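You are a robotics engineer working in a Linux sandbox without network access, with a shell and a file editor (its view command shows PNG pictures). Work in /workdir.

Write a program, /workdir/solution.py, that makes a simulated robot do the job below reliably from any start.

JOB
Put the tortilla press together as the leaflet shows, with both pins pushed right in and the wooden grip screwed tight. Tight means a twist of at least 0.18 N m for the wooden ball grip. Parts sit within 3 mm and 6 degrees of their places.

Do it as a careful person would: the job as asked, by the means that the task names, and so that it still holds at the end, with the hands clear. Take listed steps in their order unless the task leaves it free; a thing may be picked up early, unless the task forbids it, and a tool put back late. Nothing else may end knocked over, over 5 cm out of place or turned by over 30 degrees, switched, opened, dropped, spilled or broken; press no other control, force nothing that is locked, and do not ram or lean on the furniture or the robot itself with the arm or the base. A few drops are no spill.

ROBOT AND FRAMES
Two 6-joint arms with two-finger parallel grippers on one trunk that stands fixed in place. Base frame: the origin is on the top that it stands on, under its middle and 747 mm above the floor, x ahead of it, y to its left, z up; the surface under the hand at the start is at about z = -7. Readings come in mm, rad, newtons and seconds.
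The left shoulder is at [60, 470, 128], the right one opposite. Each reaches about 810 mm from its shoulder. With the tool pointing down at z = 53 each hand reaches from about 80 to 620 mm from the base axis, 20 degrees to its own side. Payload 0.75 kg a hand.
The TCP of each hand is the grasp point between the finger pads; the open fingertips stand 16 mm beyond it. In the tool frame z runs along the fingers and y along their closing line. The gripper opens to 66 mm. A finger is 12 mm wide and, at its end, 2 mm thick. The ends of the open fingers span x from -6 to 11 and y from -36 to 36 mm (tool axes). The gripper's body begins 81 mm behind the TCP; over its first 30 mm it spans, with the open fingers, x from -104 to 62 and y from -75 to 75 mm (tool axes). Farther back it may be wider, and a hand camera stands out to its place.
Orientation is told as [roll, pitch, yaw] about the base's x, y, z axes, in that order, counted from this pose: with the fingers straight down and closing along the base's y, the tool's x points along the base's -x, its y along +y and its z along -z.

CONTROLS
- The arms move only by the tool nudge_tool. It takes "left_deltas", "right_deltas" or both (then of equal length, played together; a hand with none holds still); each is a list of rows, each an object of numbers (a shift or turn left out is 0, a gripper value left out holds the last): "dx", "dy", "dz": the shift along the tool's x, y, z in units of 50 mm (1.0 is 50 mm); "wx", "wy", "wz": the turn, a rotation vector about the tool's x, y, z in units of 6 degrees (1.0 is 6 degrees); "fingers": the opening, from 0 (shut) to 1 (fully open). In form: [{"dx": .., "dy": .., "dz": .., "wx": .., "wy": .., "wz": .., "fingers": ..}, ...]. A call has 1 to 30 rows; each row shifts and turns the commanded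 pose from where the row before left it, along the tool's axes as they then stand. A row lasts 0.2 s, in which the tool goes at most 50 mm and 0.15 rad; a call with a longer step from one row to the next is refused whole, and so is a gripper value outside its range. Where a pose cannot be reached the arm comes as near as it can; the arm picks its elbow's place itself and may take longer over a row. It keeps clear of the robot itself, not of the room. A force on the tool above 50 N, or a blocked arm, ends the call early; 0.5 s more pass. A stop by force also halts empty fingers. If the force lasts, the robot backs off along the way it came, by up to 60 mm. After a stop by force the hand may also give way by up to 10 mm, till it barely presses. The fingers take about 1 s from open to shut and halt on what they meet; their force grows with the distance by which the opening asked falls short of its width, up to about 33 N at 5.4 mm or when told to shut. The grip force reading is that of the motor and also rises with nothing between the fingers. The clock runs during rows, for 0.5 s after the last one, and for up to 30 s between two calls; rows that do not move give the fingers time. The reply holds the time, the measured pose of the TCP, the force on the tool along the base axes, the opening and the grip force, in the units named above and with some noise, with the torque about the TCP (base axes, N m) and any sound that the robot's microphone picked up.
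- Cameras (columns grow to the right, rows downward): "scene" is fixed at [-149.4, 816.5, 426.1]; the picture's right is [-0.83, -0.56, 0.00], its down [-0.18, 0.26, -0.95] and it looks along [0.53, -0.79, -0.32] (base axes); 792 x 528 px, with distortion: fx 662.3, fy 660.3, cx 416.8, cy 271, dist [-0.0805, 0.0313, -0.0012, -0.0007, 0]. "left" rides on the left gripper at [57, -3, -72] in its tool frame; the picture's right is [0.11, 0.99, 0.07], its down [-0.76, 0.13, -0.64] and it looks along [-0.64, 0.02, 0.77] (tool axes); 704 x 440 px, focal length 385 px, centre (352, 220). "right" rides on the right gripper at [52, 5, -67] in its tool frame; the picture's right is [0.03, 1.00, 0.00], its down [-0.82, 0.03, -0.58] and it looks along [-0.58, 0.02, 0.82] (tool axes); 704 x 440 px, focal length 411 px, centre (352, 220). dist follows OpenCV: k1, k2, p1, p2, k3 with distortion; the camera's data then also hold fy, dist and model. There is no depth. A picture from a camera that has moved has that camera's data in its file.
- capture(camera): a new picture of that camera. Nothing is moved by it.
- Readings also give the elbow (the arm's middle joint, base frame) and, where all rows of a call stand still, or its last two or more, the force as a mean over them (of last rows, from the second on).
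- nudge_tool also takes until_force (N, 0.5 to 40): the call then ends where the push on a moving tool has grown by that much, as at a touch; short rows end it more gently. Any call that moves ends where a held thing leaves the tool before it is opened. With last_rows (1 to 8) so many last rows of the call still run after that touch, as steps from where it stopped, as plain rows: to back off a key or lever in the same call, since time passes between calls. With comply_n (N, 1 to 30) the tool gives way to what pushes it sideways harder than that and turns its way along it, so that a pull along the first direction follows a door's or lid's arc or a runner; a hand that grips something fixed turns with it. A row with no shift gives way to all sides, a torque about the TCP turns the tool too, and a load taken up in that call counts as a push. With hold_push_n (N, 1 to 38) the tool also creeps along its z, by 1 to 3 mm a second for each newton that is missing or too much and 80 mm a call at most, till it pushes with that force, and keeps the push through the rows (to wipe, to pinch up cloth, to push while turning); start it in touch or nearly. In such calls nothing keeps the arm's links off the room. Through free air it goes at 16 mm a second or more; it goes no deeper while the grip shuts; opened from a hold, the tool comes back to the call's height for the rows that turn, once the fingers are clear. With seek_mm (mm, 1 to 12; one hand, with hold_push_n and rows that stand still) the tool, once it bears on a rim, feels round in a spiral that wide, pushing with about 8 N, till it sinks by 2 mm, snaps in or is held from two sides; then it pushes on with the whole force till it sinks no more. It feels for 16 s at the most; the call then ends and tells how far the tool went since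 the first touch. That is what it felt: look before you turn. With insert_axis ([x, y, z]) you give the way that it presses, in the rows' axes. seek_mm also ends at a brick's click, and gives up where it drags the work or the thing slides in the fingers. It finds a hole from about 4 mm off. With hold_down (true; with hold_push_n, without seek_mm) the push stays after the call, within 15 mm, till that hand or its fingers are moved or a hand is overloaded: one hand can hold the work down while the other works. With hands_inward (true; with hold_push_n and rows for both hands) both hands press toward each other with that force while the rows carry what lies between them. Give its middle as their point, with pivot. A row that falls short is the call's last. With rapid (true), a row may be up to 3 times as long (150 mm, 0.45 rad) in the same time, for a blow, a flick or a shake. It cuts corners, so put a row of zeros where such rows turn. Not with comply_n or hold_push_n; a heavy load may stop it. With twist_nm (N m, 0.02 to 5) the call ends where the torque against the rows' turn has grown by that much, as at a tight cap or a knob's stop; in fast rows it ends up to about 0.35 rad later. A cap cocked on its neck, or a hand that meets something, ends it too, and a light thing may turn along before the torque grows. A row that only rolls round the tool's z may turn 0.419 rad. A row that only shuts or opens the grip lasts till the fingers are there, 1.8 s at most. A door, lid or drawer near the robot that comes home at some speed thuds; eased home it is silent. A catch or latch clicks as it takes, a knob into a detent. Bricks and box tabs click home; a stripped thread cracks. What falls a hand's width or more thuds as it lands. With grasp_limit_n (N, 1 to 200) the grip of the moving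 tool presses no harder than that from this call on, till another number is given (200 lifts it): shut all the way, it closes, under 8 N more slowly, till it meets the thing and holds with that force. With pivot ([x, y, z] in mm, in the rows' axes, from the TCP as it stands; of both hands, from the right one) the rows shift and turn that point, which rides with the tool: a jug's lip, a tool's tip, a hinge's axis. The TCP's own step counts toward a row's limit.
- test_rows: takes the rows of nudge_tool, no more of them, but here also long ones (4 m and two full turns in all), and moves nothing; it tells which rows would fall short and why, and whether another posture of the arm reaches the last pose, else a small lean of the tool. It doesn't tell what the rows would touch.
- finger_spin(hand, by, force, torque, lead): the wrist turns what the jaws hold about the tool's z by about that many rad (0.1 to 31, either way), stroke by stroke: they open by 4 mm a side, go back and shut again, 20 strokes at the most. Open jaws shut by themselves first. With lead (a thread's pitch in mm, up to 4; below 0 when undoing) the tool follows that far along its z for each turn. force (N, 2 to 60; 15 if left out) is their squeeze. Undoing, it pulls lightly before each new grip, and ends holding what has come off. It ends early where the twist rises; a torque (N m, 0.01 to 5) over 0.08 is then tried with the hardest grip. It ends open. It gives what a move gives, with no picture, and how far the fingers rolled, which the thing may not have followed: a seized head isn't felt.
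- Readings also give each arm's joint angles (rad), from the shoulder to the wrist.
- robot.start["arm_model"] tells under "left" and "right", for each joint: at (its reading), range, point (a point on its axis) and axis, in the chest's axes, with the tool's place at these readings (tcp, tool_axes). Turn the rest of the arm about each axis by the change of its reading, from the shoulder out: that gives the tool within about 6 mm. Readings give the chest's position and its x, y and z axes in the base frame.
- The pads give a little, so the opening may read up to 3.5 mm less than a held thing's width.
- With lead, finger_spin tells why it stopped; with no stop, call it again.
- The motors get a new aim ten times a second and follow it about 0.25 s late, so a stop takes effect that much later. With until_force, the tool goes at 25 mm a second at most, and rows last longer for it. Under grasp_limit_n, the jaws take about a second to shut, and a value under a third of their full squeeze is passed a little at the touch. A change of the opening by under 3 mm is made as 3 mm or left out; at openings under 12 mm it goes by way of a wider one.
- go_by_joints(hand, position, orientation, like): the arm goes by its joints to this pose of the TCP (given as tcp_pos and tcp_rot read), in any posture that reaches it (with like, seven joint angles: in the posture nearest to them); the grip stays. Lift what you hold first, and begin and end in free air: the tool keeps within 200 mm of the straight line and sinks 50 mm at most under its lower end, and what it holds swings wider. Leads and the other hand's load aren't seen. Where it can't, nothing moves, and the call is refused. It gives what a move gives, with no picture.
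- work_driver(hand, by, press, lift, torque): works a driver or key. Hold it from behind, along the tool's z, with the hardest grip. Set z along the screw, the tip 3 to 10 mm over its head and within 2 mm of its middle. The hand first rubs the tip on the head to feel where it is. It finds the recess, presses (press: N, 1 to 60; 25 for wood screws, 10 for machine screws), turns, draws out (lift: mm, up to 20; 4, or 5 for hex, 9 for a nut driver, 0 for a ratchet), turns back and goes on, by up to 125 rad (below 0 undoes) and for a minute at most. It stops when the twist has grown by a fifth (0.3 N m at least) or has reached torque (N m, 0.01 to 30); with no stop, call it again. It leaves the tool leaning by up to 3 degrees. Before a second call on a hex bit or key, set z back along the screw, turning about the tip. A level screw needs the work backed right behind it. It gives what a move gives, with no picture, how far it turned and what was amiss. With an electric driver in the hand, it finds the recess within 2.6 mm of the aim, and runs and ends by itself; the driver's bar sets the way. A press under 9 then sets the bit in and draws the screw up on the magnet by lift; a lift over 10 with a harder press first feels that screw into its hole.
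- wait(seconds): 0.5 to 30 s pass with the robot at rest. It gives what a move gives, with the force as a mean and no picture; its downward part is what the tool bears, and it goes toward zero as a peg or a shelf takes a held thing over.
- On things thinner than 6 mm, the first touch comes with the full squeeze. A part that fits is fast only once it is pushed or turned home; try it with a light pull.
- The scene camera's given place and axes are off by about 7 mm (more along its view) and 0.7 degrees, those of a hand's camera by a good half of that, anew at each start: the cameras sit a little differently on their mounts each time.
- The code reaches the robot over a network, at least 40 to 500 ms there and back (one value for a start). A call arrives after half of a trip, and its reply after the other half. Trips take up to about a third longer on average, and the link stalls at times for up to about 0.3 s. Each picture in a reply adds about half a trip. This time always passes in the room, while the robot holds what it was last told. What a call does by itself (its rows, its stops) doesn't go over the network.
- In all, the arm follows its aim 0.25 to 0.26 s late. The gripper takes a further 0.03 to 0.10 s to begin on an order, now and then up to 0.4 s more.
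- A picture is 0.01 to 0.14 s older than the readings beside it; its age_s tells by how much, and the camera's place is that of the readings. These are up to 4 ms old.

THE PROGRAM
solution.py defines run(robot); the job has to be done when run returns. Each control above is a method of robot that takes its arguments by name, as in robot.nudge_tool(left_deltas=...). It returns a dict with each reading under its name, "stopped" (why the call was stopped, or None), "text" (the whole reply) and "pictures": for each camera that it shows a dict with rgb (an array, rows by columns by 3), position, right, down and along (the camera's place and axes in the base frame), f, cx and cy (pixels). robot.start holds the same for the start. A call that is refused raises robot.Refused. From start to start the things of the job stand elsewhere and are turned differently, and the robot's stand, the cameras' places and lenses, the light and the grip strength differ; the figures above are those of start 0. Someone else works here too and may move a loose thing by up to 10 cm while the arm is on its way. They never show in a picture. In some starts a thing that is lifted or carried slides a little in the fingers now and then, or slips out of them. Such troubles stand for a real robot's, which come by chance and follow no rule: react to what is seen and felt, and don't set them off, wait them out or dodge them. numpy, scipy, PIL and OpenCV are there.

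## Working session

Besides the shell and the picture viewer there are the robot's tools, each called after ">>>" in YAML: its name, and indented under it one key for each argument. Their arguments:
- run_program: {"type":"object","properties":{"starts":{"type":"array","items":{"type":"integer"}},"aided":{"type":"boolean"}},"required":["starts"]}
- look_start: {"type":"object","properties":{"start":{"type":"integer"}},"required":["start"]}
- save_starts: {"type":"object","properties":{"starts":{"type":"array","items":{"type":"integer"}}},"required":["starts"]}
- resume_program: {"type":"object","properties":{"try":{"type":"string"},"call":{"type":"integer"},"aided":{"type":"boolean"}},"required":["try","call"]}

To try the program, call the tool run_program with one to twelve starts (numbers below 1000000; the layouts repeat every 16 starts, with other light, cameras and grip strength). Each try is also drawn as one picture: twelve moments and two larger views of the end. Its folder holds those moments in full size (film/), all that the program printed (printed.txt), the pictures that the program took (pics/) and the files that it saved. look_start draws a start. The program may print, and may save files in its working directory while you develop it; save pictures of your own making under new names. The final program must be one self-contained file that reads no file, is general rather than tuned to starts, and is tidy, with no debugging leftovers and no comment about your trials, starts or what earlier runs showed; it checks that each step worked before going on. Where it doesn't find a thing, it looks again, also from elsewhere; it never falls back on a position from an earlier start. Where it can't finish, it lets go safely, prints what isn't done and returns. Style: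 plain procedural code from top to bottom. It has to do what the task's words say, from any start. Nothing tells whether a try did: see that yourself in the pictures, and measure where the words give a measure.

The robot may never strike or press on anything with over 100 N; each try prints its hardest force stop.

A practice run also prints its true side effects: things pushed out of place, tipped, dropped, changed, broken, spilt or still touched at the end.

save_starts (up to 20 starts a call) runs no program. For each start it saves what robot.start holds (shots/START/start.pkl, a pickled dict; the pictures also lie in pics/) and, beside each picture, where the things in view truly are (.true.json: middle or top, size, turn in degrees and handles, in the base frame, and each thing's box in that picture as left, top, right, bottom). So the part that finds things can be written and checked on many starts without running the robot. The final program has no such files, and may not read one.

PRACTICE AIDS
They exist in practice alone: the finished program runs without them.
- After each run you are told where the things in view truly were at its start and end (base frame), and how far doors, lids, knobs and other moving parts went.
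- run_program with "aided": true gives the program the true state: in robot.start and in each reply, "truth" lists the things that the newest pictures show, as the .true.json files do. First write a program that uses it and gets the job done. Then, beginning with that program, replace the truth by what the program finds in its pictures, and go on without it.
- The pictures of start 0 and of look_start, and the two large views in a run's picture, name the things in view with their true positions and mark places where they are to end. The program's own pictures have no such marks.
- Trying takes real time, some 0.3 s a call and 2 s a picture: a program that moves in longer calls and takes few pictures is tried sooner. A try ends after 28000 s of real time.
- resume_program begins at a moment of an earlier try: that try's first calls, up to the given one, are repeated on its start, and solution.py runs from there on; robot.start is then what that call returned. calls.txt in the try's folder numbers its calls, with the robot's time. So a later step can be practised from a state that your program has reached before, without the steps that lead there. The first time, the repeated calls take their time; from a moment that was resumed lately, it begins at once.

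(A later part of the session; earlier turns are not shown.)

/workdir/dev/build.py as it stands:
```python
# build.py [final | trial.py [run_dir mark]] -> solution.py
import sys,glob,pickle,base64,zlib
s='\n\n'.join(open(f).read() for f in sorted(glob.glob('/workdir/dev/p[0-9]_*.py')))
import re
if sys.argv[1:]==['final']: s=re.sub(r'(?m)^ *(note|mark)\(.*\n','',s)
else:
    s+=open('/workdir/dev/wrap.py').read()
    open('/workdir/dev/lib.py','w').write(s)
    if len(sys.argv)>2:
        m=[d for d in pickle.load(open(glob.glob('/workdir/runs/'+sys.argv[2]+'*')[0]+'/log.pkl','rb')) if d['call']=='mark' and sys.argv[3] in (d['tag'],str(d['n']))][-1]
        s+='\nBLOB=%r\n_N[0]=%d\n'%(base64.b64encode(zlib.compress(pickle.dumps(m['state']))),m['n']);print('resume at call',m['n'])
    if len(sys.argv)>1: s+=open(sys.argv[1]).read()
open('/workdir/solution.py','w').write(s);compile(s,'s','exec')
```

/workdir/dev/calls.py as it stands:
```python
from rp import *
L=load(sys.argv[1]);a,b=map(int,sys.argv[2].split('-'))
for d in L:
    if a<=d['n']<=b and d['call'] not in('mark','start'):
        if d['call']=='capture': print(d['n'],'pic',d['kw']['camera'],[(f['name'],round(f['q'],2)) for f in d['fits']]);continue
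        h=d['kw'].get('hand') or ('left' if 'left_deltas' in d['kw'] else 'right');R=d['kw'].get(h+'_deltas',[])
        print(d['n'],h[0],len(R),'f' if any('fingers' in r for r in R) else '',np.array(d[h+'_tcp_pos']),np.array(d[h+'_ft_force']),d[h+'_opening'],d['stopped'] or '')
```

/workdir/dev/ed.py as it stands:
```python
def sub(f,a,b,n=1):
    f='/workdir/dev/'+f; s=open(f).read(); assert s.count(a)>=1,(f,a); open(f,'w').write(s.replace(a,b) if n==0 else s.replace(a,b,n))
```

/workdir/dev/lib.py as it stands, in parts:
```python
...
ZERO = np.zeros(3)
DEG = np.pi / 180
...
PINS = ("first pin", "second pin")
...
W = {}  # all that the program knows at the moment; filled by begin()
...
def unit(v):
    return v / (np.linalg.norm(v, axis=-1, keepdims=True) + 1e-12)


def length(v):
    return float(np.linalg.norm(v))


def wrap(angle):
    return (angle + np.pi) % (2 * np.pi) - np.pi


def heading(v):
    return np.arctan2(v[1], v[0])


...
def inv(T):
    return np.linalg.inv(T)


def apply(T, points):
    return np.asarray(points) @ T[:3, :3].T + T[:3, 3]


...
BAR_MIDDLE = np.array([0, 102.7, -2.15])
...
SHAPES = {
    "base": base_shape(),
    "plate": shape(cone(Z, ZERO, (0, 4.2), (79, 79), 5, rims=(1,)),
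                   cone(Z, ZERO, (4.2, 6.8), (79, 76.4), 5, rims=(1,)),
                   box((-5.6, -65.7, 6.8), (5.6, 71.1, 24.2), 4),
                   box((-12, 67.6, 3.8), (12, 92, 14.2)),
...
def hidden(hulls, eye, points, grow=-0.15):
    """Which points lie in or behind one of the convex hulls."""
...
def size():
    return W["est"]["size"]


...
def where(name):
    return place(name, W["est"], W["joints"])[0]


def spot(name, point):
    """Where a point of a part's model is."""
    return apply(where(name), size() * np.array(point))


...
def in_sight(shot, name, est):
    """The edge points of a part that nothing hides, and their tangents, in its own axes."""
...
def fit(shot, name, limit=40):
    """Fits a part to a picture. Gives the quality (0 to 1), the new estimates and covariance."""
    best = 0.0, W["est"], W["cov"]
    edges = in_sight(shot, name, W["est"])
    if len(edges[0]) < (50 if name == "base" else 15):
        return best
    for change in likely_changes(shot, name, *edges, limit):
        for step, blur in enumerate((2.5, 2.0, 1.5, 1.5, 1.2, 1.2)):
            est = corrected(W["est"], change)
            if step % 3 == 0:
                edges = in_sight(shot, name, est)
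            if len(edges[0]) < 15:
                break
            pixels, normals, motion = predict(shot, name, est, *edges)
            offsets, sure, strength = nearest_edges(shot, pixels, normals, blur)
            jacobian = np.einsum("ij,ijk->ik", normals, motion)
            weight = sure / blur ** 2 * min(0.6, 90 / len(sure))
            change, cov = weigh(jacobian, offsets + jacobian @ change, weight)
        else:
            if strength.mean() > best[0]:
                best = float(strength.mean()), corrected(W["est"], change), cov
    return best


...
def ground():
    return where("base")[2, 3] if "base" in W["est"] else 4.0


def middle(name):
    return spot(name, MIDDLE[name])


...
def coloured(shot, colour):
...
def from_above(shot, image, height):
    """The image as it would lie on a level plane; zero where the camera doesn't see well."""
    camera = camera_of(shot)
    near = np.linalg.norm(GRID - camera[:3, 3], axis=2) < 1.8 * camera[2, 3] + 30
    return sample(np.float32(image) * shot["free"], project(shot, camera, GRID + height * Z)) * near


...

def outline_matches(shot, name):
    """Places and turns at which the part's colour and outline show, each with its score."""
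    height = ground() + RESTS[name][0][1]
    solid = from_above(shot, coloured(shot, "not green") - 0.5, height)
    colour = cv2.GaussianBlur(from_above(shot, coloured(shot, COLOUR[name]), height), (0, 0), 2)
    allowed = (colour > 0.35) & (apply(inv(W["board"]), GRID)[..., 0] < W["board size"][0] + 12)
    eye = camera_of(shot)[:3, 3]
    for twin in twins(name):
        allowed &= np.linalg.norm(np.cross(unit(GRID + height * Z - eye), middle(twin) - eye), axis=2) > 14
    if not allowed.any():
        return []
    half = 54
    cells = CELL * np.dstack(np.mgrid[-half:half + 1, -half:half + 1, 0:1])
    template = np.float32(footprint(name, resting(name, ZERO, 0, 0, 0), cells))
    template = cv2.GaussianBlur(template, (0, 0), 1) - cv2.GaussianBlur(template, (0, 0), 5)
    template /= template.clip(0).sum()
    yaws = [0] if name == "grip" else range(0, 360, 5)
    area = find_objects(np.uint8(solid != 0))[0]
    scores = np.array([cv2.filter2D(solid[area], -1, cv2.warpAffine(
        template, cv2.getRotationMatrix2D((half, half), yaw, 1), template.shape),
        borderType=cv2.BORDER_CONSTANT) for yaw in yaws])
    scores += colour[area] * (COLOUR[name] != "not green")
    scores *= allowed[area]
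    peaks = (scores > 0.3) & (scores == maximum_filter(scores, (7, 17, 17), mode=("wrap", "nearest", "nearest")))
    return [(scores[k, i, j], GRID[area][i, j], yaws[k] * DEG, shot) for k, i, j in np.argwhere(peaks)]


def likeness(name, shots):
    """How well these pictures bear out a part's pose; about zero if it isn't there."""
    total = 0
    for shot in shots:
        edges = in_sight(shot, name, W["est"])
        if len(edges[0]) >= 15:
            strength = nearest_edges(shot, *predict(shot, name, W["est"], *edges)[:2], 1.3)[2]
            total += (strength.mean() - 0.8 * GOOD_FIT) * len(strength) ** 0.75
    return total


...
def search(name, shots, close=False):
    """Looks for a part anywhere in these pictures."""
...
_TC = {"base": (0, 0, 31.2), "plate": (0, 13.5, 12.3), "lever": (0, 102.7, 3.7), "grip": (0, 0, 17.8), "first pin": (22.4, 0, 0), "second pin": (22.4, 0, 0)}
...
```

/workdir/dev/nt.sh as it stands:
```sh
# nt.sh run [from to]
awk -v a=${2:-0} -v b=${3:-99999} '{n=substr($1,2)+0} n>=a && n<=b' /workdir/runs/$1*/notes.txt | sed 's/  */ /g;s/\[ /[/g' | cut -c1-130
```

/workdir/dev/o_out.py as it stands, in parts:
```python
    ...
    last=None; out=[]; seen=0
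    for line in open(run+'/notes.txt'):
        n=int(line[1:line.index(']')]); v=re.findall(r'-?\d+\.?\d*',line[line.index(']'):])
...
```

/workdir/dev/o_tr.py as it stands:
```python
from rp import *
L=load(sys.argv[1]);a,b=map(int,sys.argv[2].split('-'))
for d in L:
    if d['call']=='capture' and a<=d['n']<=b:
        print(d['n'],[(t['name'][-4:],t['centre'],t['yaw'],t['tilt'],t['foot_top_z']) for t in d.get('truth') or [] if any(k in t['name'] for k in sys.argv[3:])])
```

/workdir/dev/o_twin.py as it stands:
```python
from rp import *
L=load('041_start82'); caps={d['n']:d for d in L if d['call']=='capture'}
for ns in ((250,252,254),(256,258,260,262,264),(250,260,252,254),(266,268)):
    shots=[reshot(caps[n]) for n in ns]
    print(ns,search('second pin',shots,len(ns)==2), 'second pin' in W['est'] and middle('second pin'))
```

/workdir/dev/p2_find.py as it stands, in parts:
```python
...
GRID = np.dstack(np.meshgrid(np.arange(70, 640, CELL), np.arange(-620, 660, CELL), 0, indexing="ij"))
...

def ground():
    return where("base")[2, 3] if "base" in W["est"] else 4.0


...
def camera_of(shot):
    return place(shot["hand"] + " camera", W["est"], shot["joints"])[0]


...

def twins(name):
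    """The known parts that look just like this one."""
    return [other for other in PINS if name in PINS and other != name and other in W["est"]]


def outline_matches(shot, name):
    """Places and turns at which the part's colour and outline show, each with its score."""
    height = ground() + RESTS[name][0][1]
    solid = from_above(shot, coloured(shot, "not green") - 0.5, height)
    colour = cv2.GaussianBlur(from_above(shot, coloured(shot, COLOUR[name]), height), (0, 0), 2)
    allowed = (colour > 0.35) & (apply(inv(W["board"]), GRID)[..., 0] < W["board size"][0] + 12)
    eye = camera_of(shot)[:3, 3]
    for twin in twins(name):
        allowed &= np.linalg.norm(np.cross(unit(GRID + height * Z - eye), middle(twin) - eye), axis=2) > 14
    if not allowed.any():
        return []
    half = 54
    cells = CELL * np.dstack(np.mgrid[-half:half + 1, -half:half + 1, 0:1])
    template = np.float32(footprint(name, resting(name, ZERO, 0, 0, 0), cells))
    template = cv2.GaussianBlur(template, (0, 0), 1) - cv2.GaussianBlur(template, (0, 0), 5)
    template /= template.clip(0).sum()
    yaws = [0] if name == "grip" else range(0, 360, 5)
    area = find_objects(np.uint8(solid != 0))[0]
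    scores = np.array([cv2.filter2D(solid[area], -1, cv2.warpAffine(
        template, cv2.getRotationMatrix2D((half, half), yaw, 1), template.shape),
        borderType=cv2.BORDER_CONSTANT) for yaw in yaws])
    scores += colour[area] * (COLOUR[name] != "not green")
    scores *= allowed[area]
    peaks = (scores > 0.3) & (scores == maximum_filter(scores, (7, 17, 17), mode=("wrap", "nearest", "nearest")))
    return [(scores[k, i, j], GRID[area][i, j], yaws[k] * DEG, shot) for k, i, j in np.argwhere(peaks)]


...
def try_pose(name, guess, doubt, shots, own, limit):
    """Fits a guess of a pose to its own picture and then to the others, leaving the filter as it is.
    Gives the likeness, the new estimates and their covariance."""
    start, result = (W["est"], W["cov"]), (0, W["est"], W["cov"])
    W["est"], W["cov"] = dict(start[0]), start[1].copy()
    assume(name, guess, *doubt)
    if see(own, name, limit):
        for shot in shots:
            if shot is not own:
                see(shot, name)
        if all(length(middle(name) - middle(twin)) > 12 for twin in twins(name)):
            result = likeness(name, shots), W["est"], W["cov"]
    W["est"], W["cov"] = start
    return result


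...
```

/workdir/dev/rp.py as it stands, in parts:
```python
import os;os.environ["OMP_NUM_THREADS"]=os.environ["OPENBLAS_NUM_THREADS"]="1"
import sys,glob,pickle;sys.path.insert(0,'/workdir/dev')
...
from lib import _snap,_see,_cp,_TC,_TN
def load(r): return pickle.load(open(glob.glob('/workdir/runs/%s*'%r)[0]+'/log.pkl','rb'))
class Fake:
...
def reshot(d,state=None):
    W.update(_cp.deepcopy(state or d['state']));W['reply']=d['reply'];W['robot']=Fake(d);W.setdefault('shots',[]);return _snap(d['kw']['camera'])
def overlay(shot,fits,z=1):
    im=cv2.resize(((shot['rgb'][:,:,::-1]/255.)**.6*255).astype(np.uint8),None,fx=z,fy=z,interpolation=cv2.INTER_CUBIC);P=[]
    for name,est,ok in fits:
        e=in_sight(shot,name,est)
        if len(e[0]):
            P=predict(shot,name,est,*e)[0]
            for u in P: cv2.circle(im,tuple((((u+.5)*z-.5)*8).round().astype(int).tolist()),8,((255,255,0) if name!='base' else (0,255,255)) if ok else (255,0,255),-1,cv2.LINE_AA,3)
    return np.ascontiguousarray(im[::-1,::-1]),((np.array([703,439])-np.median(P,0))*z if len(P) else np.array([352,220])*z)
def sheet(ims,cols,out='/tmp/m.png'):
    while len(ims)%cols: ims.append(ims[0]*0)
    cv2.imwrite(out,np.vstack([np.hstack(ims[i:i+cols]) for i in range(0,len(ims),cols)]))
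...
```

View /tmp/m.png

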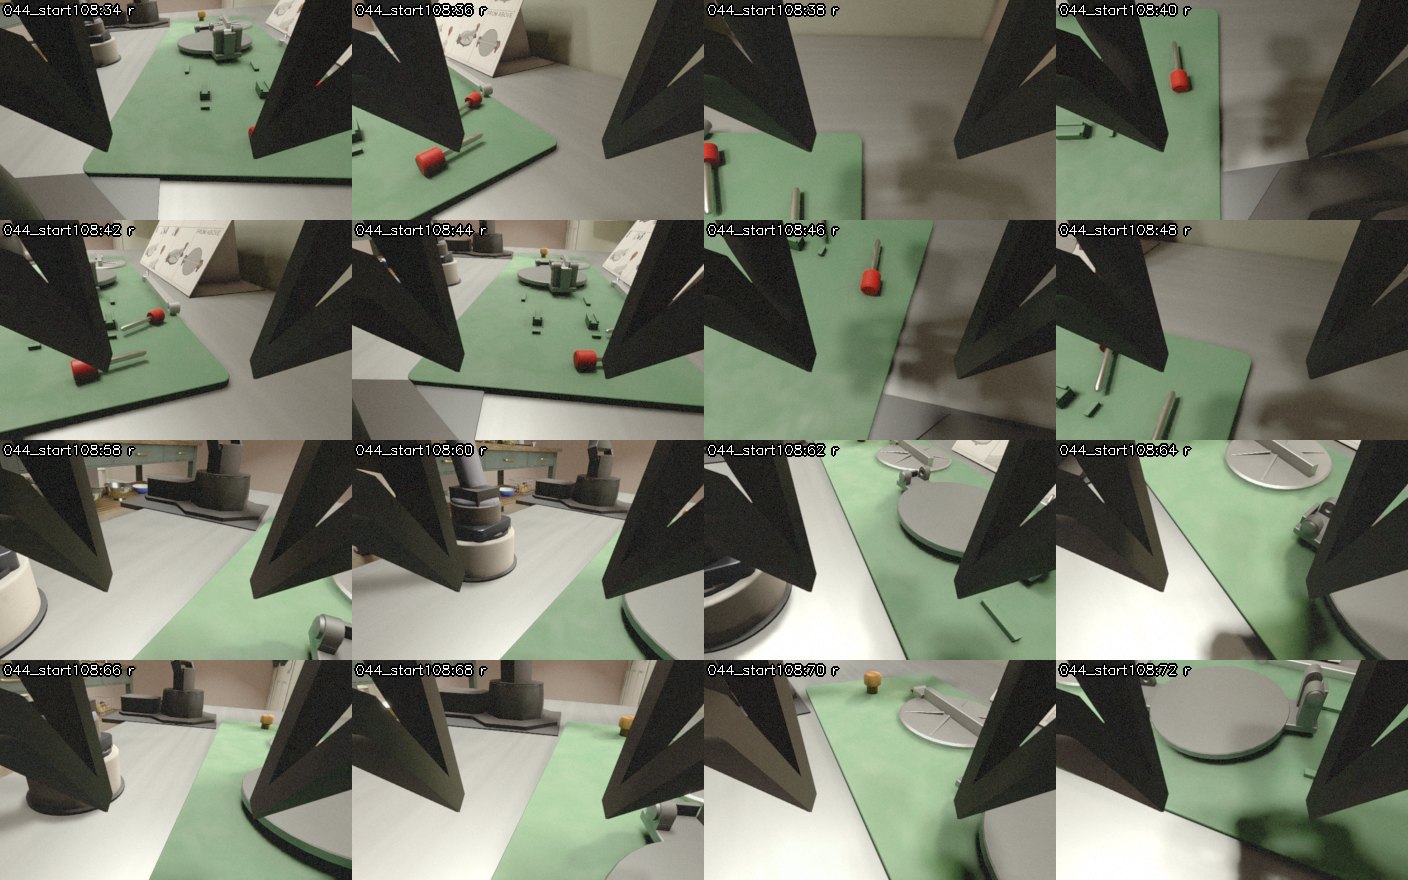

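```bash
cd /workdir/dev; cat > o_lv.py <<'EOF'
from rp import *
r=sys.argv[1]; L=load(r); m=[d for d in L if d['call']=='mark'][0]
caps=[d for d in L if d['call']=='capture' and d['kw']['camera']=='right'][:int(sys.argv[2])]
shots=[reshot(d,{**m['state'],'joints':d['state']['joints']}) for d in caps]
W['est'].pop('lever',None); t=[t for t in L[0]['start']['truth'] if 'lever' in t['name']][0]; print(t['centre'],t['yaw'],apply(inv(W['board']),t['centre']),W['board size'])
M=sorted([m for s in shots for m in outline_matches(s,'lever')],key=lambda m:-m[0]); print(len(M))
for i,(sc,at,yaw,s) in enumerate(M[:40]):
    if i<10 or length((at-t['centre'])[:2])<50: print(i,'%.2f'%sc,at[:2],round(yaw/DEG),[k for k,x in enumerate(shots) if x is s])
ims=[]
for s in shots:
    ims+=[cv2.resize(s['rgb'][::-1,::-1,::-1],None,fx=.7,fy=.7),cv2.resize(np.dstack([np.uint8(coloured(s,'green'))*200*s['free']]*3)[::-1,::-1],None,fx=.7,fy=.7)]
sheet(ims[2:],2)
EOF
python3 o_lv.py 044_start108 4
```

```text
[412.0, -130.0, 19.0] -8.0 [ 144.  -145.6   19. ] [146.5 417.2]
24
0 0.45 [422.5 -35. ] 175 [3]
1 0.45 [ 412.5 -112.5] 175 [1]
2 0.45 [422.5 -32.5] 355 [3]
3 0.45 [435.  70.] 175 [3]
4 0.44 [427.5   7.5] 355 [3]
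5 0.44 [127.5 -35. ] 175 [1]
6 0.44 [127.5 -32.5] 355 [1]
7 0.44 [ 412.5 -117.5] 350 [1]
8 0.44 [ 247.5 -390. ] 260 [1]
9 0.43 [ 247.5 -390. ] 80 [1]
11 0.42 [ 410.  -137.5] 175 [2]
12 0.42 [ 410. -135.] 355 [2]
```

View /tmp/m.png

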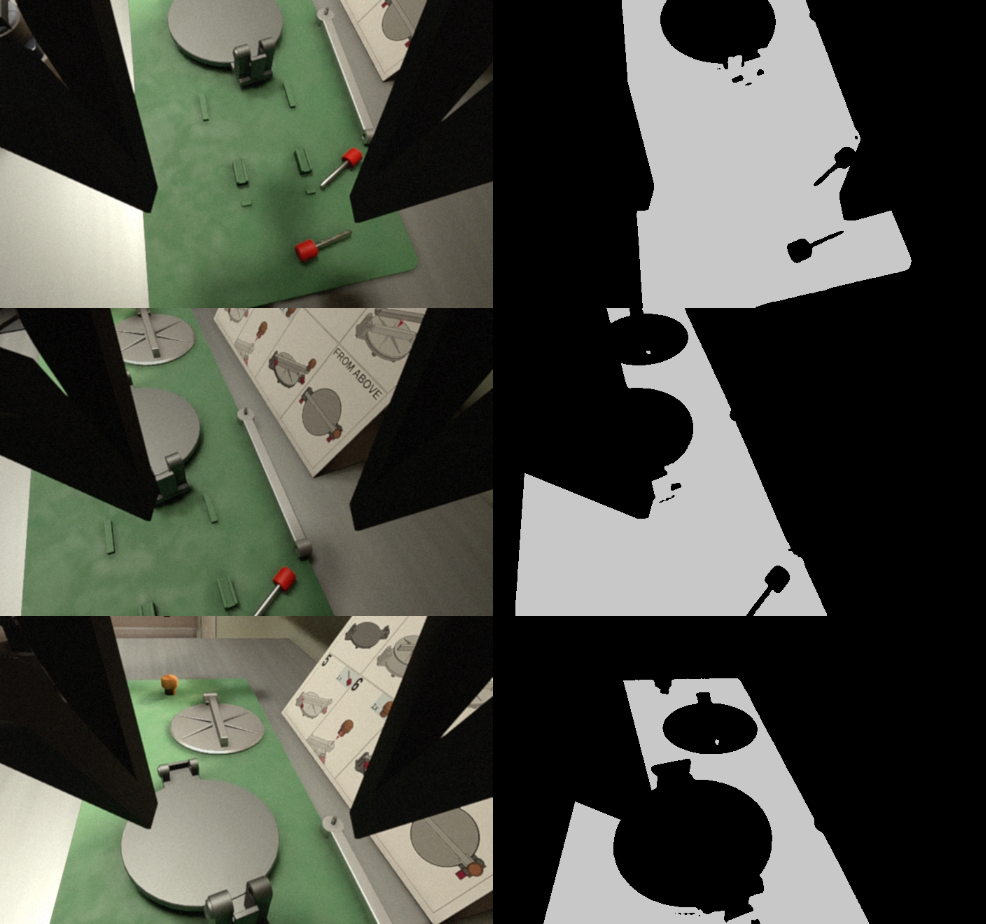

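```bash
cd /workdir/dev; cp lib.py /tmp/lib_old.py; cat > /tmp/e.py <<'EOF'
import sys; sys.path.insert(0,'/workdir/dev')
from ed import sub
sub('p2_find.py','''def outline_matches(shot, name):''','''def standing_out(shot):
    """Where the picture differs from its wider surroundings, as on a slim thing on any ground."""
    around = np.float32(cv2.medianBlur(np.ascontiguousarray(shot["rgb"]), 71))
    return (abs(shot["rgb"] - around) / (around + 14)).max(2) > 0.13


def outline_matches(shot, name):''')
sub('p2_find.py','''    solid = from_above(shot, coloured(shot, "not green") - 0.5, height)
''','''    solid = coloured(shot, "not green") - 0.5
    solid = from_above(shot, 0.5 * solid + standing_out(shot) if name == "lever" else solid, height)
''')
sub('p2_find.py','''    yaws = [0] if name == "grip" else range(0, 360, 5)
''','''    yaws = [0] if name == "grip" else range(0, 180 if name == "lever" else 360, 5)
''')
sub('p2_find.py','''about zero if it isn't there."""''','''about zero if it isn't there.
    Of the lever only the ends count, since any straight edge looks like its bar."""''')
sub('p2_find.py','''        edges = in_sight(shot, name, W["est"])
        if len(edges[0]) >= 15:
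''','''        edges = in_sight(shot, name, W["est"])
        if name == "lever":
            edges = [rows[abs(edges[0][:, 1] - BAR_MIDDLE[1]) > 85] for rows in edges]
        if len(edges[0]) >= 15:
''')
EOF
python3 /tmp/e.py; python3 build.py; python3 o_lv.py 044_start108 4; cat > o_lev.py <<'EOF'
import os;os.environ["OMP_NUM_THREADS"]=os.environ["OPENBLAS_NUM_THREADS"]="1"
from rp import *
cv2.setNumThreads(1); lib.see=_see
def res(shots,close,t):
    ok=search('lever',shots,close)
    if not ok: return 'none'
    return 'err %.0f yaw %.0f up %.1f L %.0f'%(length(spot('lever',_TC['lever'])-t['centre']),wrap(heading(where('lever')[:3,1])-np.pi/2-t['yaw']*DEG)/DEG,where('lever')[2,2],likeness('lever',shots))
for run in sorted(sum([glob.glob('/workdir/runs/%s*'%a) for a in sys.argv[1:]],[])):
    if not os.path.exists(run+'/log.pkl'): continue
    L=pickle.load(open(run+'/log.pkl','rb')); caps=[d for d in L if d['call']=='capture']; m=[d for d in L if d['call']=='mark'][0]
    def tr(n): return ([t for d in [L[0]['start']]+[c for c in caps if c['n']<=n] for t in d.get('truth') or [] if 'lever' in t['name']])[-1]
    ds=[d for d in caps if d['kw']['camera']=='right'][:3+(run[-12:].split('/')[-1]>='042')]
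    shots=[reshot(d,{**m['state'],'joints':d['state']['joints']}) for d in ds]; W['est'].pop('lever',None)
    out=['wide '+res(shots,False,tr(ds[-1]['n']))+' T%d'%tr(ds[-1]['n'])['tilt']]
    for line in open(run+'/notes.txt'):
        if 'located lever' in line:
            n=int(line[1:line.index(']')]); shots=[reshot(d) for d in [d for d in caps if d['n']<=n][-4:]]
            far=length(middle('lever')-tr(n)['centre'])>130
            out.append('%d%s '%(n,' FAR'*far)+res(shots,True,tr(n)))
            if len(out)>1 and int(run.split('start')[1])%16!=12: break
    print(run.split('start')[1],' | '.join(out),flush=True)
EOF
(python3 o_lev.py 044 039_start60 > /tmp/a.txt & python3 o_lev.py 042 041_start76 > /tmp/b.txt; wait); cat /tmp/a.txt /tmp/b.txt
```

```text
[412.0, -130.0, 19.0] -8.0 [ 144.  -145.6   19. ] [146.5 417.2]
47
0 0.79 [ 407.5 -135. ] 170 [2]
1 0.72 [ 412.5 -112.5] 175 [1]
2 0.68 [127.5 -35. ] 175 [1]
3 0.60 [132.5  47.5] 0 [1]
4 0.59 [420. -35.] 175 [3]
5 0.58 [ 392.5 -272.5] 175 [0]
6 0.58 [ 417.5 -205. ] 135 [1]
7 0.57 [ 267.5 -390. ] 85 [1]
8 0.47 [302.5 157.5] 175 [2]
9 0.45 [ 412.5 -132.5] 175 [3]
16 0.39 [ 410.  -147.5] 170 [0]
60 wide err 3 yaw -0 up 1.0 L 9 T0 | 79 err 2 yaw 0 up 1.0 L 21 | 228 err 1 yaw -0 up 1.0 L 20
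100 wide err 7 yaw 0 up 1.0 L 16 T0 | 78 err 5 yaw 0 up 1.0 L 26
101 wide err 10 yaw -0 up 1.0 L 39 T0 | 94 err 8 yaw 0 up 1.0 L 30
102 wide err 6 yaw -1 up 1.0 L 16 T0 | 79 err 2 yaw -0 up 1.0 L 24
103 wide err 8 yaw -0 up 1.0 L 20 T3 | 89 err 2 yaw 0 up 1.0 L 26
104 wide err 4 yaw 2 up 1.0 L 24 T0 | 79 err 6 yaw 1 up 1.0 L 26
105 wide err 4 yaw -0 up 1.0 L 28 T0 | 40 err 4 yaw -0 up 1.0 L 40
107 wide err 6 yaw -1 up 1.0 L 22 T0 | 85 err 9 yaw -0 up 1.0 L 37
108 wide err 5 yaw -1 up 1.0 L 5 T0 | 40 FAR err 281 yaw -88 up 0.0 L 0 | 48 FAR none | 64 FAR err 314 yaw -179 up 1.0 L 2 | 72 FAR none | 80 FAR err 332 yaw 3 up 0.5 L 4 | 88 FAR none | 110 FAR err 425 yaw -179 up 0.1 L 3 | 118 FAR err 401 yaw 2 up 1.0 L 12 | 216 FAR none | 224 FAR err 344 yaw 2 up 1.0 L 11 | 240 FAR err 6 yaw -0 up 1.0 L 13 | 249 err 5 yaw 0 up 1.0 L 13 | 450 err 4 yaw -90 up -0.0 L 17 | 504 err 4 yaw -90 up -0.0 L 14
96 wide err 14 yaw -1 up 1.0 L 35 T0 | 89 err 10 yaw 0 up 1.0 L 32
97 wide err 7 yaw 1 up 1.0 L 20 T0 | 83 err 8 yaw 1 up 1.0 L 27
98 wide err 4 yaw 0 up 1.0 L 26 T4 | 84 err 2 yaw 0 up 1.0 L 27
76 wide err 7 yaw -0 up 1.0 L 14 T0 | 77 err 3 yaw 1 up 1.0 L 19 | 239 err 3 yaw 1 up 1.0 L 19
82 wide err 2 yaw 1 up 1.0 L 29 T4 | 82 err 4 yaw -0 up 1.0 L 28
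85 wide err 9 yaw -0 up 1.0 L 26 T0 | 87 err 6 yaw -0 up 1.0 L 29
86 wide err 3 yaw -0 up 1.0 L 24 T0 | 80 err 2 yaw 0 up 1.0 L 32
87 wide err 9 yaw -0 up 1.0 L 21 T3 | 86 err 5 yaw -0 up 1.0 L 22
88 wide err 4 yaw 1 up 1.0 L 24 T0 | 89 err 4 yaw 1 up 1.0 L 27
89 wide err 4 yaw -0 up 1.0 L 24 T0 | 40 err 7 yaw -1 up 1.0 L 33
90 wide err 4 yaw -0 up 1.0 L 17 T2 | 82 err 3 yaw -0 up 1.0 L 15
91 wide err 5 yaw -0 up 1.0 L 29 T0 | 83 err 8 yaw -1 up 1.0 L 37
92 wide err 4 yaw -0 up 1.0 L 8 T0 | 602 err 6 yaw -0 up 1.0 L 14 | 791 err 7 yaw 0 up 1.0 L 15 | 935 err 7 yaw -0 up 1.0 L 16
93 wide err 3 yaw -1 up 1.0 L 33 T0 | 80 err 2 yaw -1 up 1.0 L 30
94 wide err 12 yaw 0 up 1.0 L 26 T0 | 86 err 11 yaw 0 up 1.0 L 28
95 wide err 11 yaw -1 up 1.0 L 23 T2 | 40 err 13 yaw -1 up 1.0 L 24
```

```bash
cd /workdir/dev; cat > /tmp/e.py <<'EOF'
import sys; sys.path.insert(0,'/workdir/dev')
from ed import sub
sub('p2_find.py','''def twins(name):
    """The known parts that look just like this one."""
    return [other for other in PINS if name in PINS and other != name and other in W["est"]]
''','''def mistaken(name):
    """Whether the part would lie inside another one that looks like it."""
    if TWIN.get(name) not in W["est"]:
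        return False
    point = apply(inv(where(TWIN[name])), middle(name)) / size()
    return hidden(SHAPES[TWIN[name]]["hulls"], point, point[None], 3)[0]
''')
sub('p2_find.py','''    eye = camera_of(shot)[:3, 3]
    for twin in twins(name):
        allowed &= np.linalg.norm(np.cross(unit(GRID + height * Z - eye), middle(twin) - eye), axis=2) > 14
''','''    if name in PINS and TWIN[name] in W["est"]:
        eye = camera_of(shot)[:3, 3]
        rays = unit(GRID + height * Z - eye)
        allowed &= np.linalg.norm(np.cross(rays, middle(TWIN[name]) - eye), axis=2) > 14
''')
sub('p2_find.py','if all(length(middle(name) - middle(twin)) > 12 for twin in twins(name)):','if not mistaken(name):')
sub('p2_find.py','''

def ground():''','''TWIN = {"first pin": "second pin", "second pin": "first pin", "lever": "plate"}


def ground():''')
EOF
python3 /tmp/e.py; sed -n 14,22p p2_find.py; python3 build.py; python3 o_lev.py 044_start108; python3 o_twin.py; python3 rp.py 0.5 044_start108:444-450,498-504; sh nt.sh 044_start108 504 600 | grep -v "not seen" | head; python3 o_tr.py 044_start108 249-450 lever | uniq -f1 | cut -c1-90
```

```text
         "grip": [(0, 21, 1), (180, 10, 1), (85, 12, 8), (130, 12, 8)]}
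SLANT = {"base": 0.002, "plate": 0.02, "lever": 0.04, "grip": (0.1, 0.1, 0),
         "first pin": (0, 0.2, 0), "second pin": (0, 0.2, 0)}
TWIN = {"first pin": "second pin", "second pin": "first pin", "lever": "plate"}


def ground():
    return where("base")[2, 3] if "base" in W["est"] else 4.0

108 wide err 5 yaw -1 up 1.0 L 5 T0 | 40 FAR err 281 yaw -88 up 0.0 L 0 | 48 FAR none | 64 FAR err 314 yaw -179 up 1.0 L 2 | 72 FAR none | 80 FAR err 332 yaw 3 up 0.5 L 4 | 88 FAR none | 110 FAR err 425 yaw -179 up 0.1 L 3 | 118 FAR err 401 yaw 2 up 1.0 L 12 | 216 FAR none | 224 FAR err 344 yaw 2 up 1.0 L 11 | 240 FAR err 6 yaw -0 up 1.0 L 13 | 249 err 5 yaw 0 up 1.0 L 13 | 450 err 4 yaw -90 up -0.0 L 17 | 504 err 4 yaw -90 up -0.0 L 14
(250, 252, 254) False False
(256, 258, 260, 262, 264) True [ 192.1 -286.4   18.3]
(250, 260, 252, 254) True [ 191.7 -285.1   19.1]
(266, 268) False [330.5  15.6  24.1]
[504] located lever True [0.7 -1.2 -0.2] [-1. 0. -0.] [0.35, 0.39, 0.34, 0.31]
[521] closed on lever 0.10 [0.2 1. 0.4]
[523] == lever held t=1098
[538] closed on lever 0.90 [0.4 -0.7 0.8]
[541] ! the right wrist leant on something, up to 4 N
[542] == handed over t=1136
[560] between [-1. -0.5 -2.4]
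[566] lies lever 20 [-0.6 -1.1 -0. ] [0.2 0.2 0.1]
[566] == lever t=1169
[572] located second pin True [5.1 2.8 4.5] [0. 0. 1.] [0.33, 0.32]
249 [('ever', [413.0, -130.0, 19.0], -8.0, 0, [6.0, 32.0])]
287 [('ever', [438.0, -133.0, 8.0], 83.0, 90, [-9.0, 24.0])]
```

View /tmp/m.png

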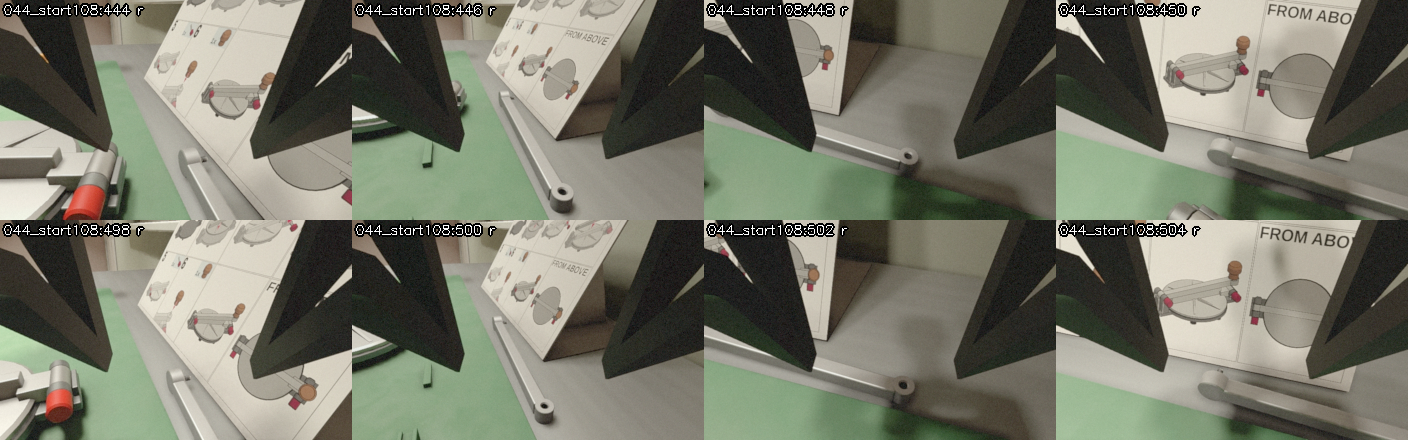

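```bash
cd /workdir/dev; cat > /tmp/o.py <<'EOF'
import sys; sys.path.insert(0,'/workdir/dev')
from rp import *
lib.see=_see
L=load('044_start108'); caps=[d for d in L if d['call']=='capture']; ims=[]
for n in (118,224):
    shots=[reshot(d) for d in [d for d in caps if d['n']<=n][-4:]]
    search('lever',shots,True); print(apply(inv(where('plate')),[spot('lever',ZERO),middle('lever')]),[round(fit(s,'lever')[0],2) for s in shots],[round(likeness('lever',[s]),1) for s in shots])
    ims+=[cv2.resize(overlay(s,[('lever',W['est'],True)])[0],None,fx=.5,fy=.5,interpolation=cv2.INTER_AREA) for s in shots]
sheet(ims,4)
EOF
python3 /tmp/o.py; python3 calls.py 044_start108 538-543;  python3 calls.py 044_start108 255-286 | cut -c1-75
```

```text
[[-186.6 -172.9    2.6]
 [-186.4  -67.5   -1.4]] [0.42, 0.34, 0.21, 0.33] [np.float64(4.0), np.float64(4.4), np.float64(-1.6), np.float64(5.7)]
[[-160.3   36.2   -9.5]
 [-113.7  130.9  -10.1]] [0.0, 0.35, 0.21, 0.38] [0, np.float64(3.8), np.float64(-0.3), np.float64(7.8)]
538 l 2 f [282.   10.6 257.3] [-4.3  6.6  0.4] 14.5 
539 r 2 f [278.8  23.4 221.2] [0.6 5.  0.7] 39.5 
540 r 7  [211.   22.1 216.4] [ 0.8 -6.   0.4] 39.5 
541 r 28  [ 301.2 -394.4  160.2] [3.8 1.2 1.5] 39.5 
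542 pic left [('lever', 0.26)]
543 l 20  [231.3  -8.5 123.1] [ 0.5 -4.   1.9] 14.5 
255 r 3  [ 180.  -322.2   36.1] [0.4 0.5 2.5] 5.0 
256 r 4  [ 179.4 -321.5   29.6] [-2.8 -1.8  0.6] 5.0 
257 r 2  [ 182.1 -319.6   30.3] [-2.8 -1.  -0.5] 5.0 
258 r 5  [ 183.  -319.3   23.9] [-1.3 -2.  -0.4] 5.0 
259 r 1  [ 183.2 -318.8   23. ] [-3.1 -1.9  8.1] 5.0 
260 r 1  [ 183.2 -318.8   23. ] [-1.5 -0.8 10.5] 5.0 
261 r 1  [ 183.3 -318.8   23. ] [-1.5 -0.3 18.6] 5.0 
262 l 20  [331.8 -95.9  97.4] [-5.2 10.5 -2.2] 65.9 
263 pic left [('base', 0.27)]
264 l 2 f [332.1 -96.4  97.3] [-5.6 10.1 -1.6] 65.9 
265 l 3  [330.  -90.4  88.1] [  4.5 -10.5   0.9] 65.9 
266 l 2  [330.1 -90.8  87.8] [-3.   6.2 -1. ] 65.9 
267 l 3  [332.  -94.8  88.5] [-3.5 10.3 -0.7] 65.9 
268 l 3  [330.  -94.2  80.9] [-0.8  1.1  0.9] 65.9 
269 l 2  [329.4 -92.8  78.7] [-3.8  7.3 -0.4] 65.9 
270 l 3  [330.  -94.8  76.7] [-1.8  5.1  0.2] 65.9 
271 l 2  [330.3 -94.9  73.7] [ 1.2 -1.7  2.4] 65.9 
272 l 1  [328.8 -92.4  73. ] [-3.3  5.6 -1. ] 65.9 
273 l 1  [329.3 -93.9  73.5] [-3.7  8.4 -2.1] 65.9 
274 l 2 f [329.4 -95.5  74. ] [-1.7  7.7 -0.8] 51.9 
275 l 7  [308.4 -92.1  73. ] [ 10.7 -13.   -0.2] 52.5 
276 l 9  [254.6 -84.9  71. ] [10.8 -6.7 -2.3] 52.5 
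277 l 8  [203.4 -73.7  69.3] [ 9.7 -8.5 -2. ] 48.9 
278 l 7  [156.6 -47.4  69.3] [  4.4 -10.9  -4.8] 48.9 
279 l 6  [145.  -12.3  88.7] [-0.2  1.3 -0.5] 0.0 stopped in row 6 (left ha
280 l 1  [144.9 -12.3  88.7] [-0.6  1.3  0. ] 0.0 
281 l 2 f [145.5 -12.1  88.5] [-1.3  2.4 -0.2] 65.7 
282 l 5  [144.9 -12.  129.9] [-0.2  0.3 -2.6] 65.7 
283 r 3  [ 179.1 -310.4   28.5] [ 0.7 -0.8 -3.1] 5.0 
284 r 5  [ 178.  -308.9   76.1] [-0.2  0.6 -2.6] 5.0 
285 r 10  [ 301.5 -397.2  161. ] [-2.7 -0.6 -1.2] 5.0 
286 l 9  [259.2 139.5 157.9] [ 3.2 -3.4 -0.2] 65.7 
```

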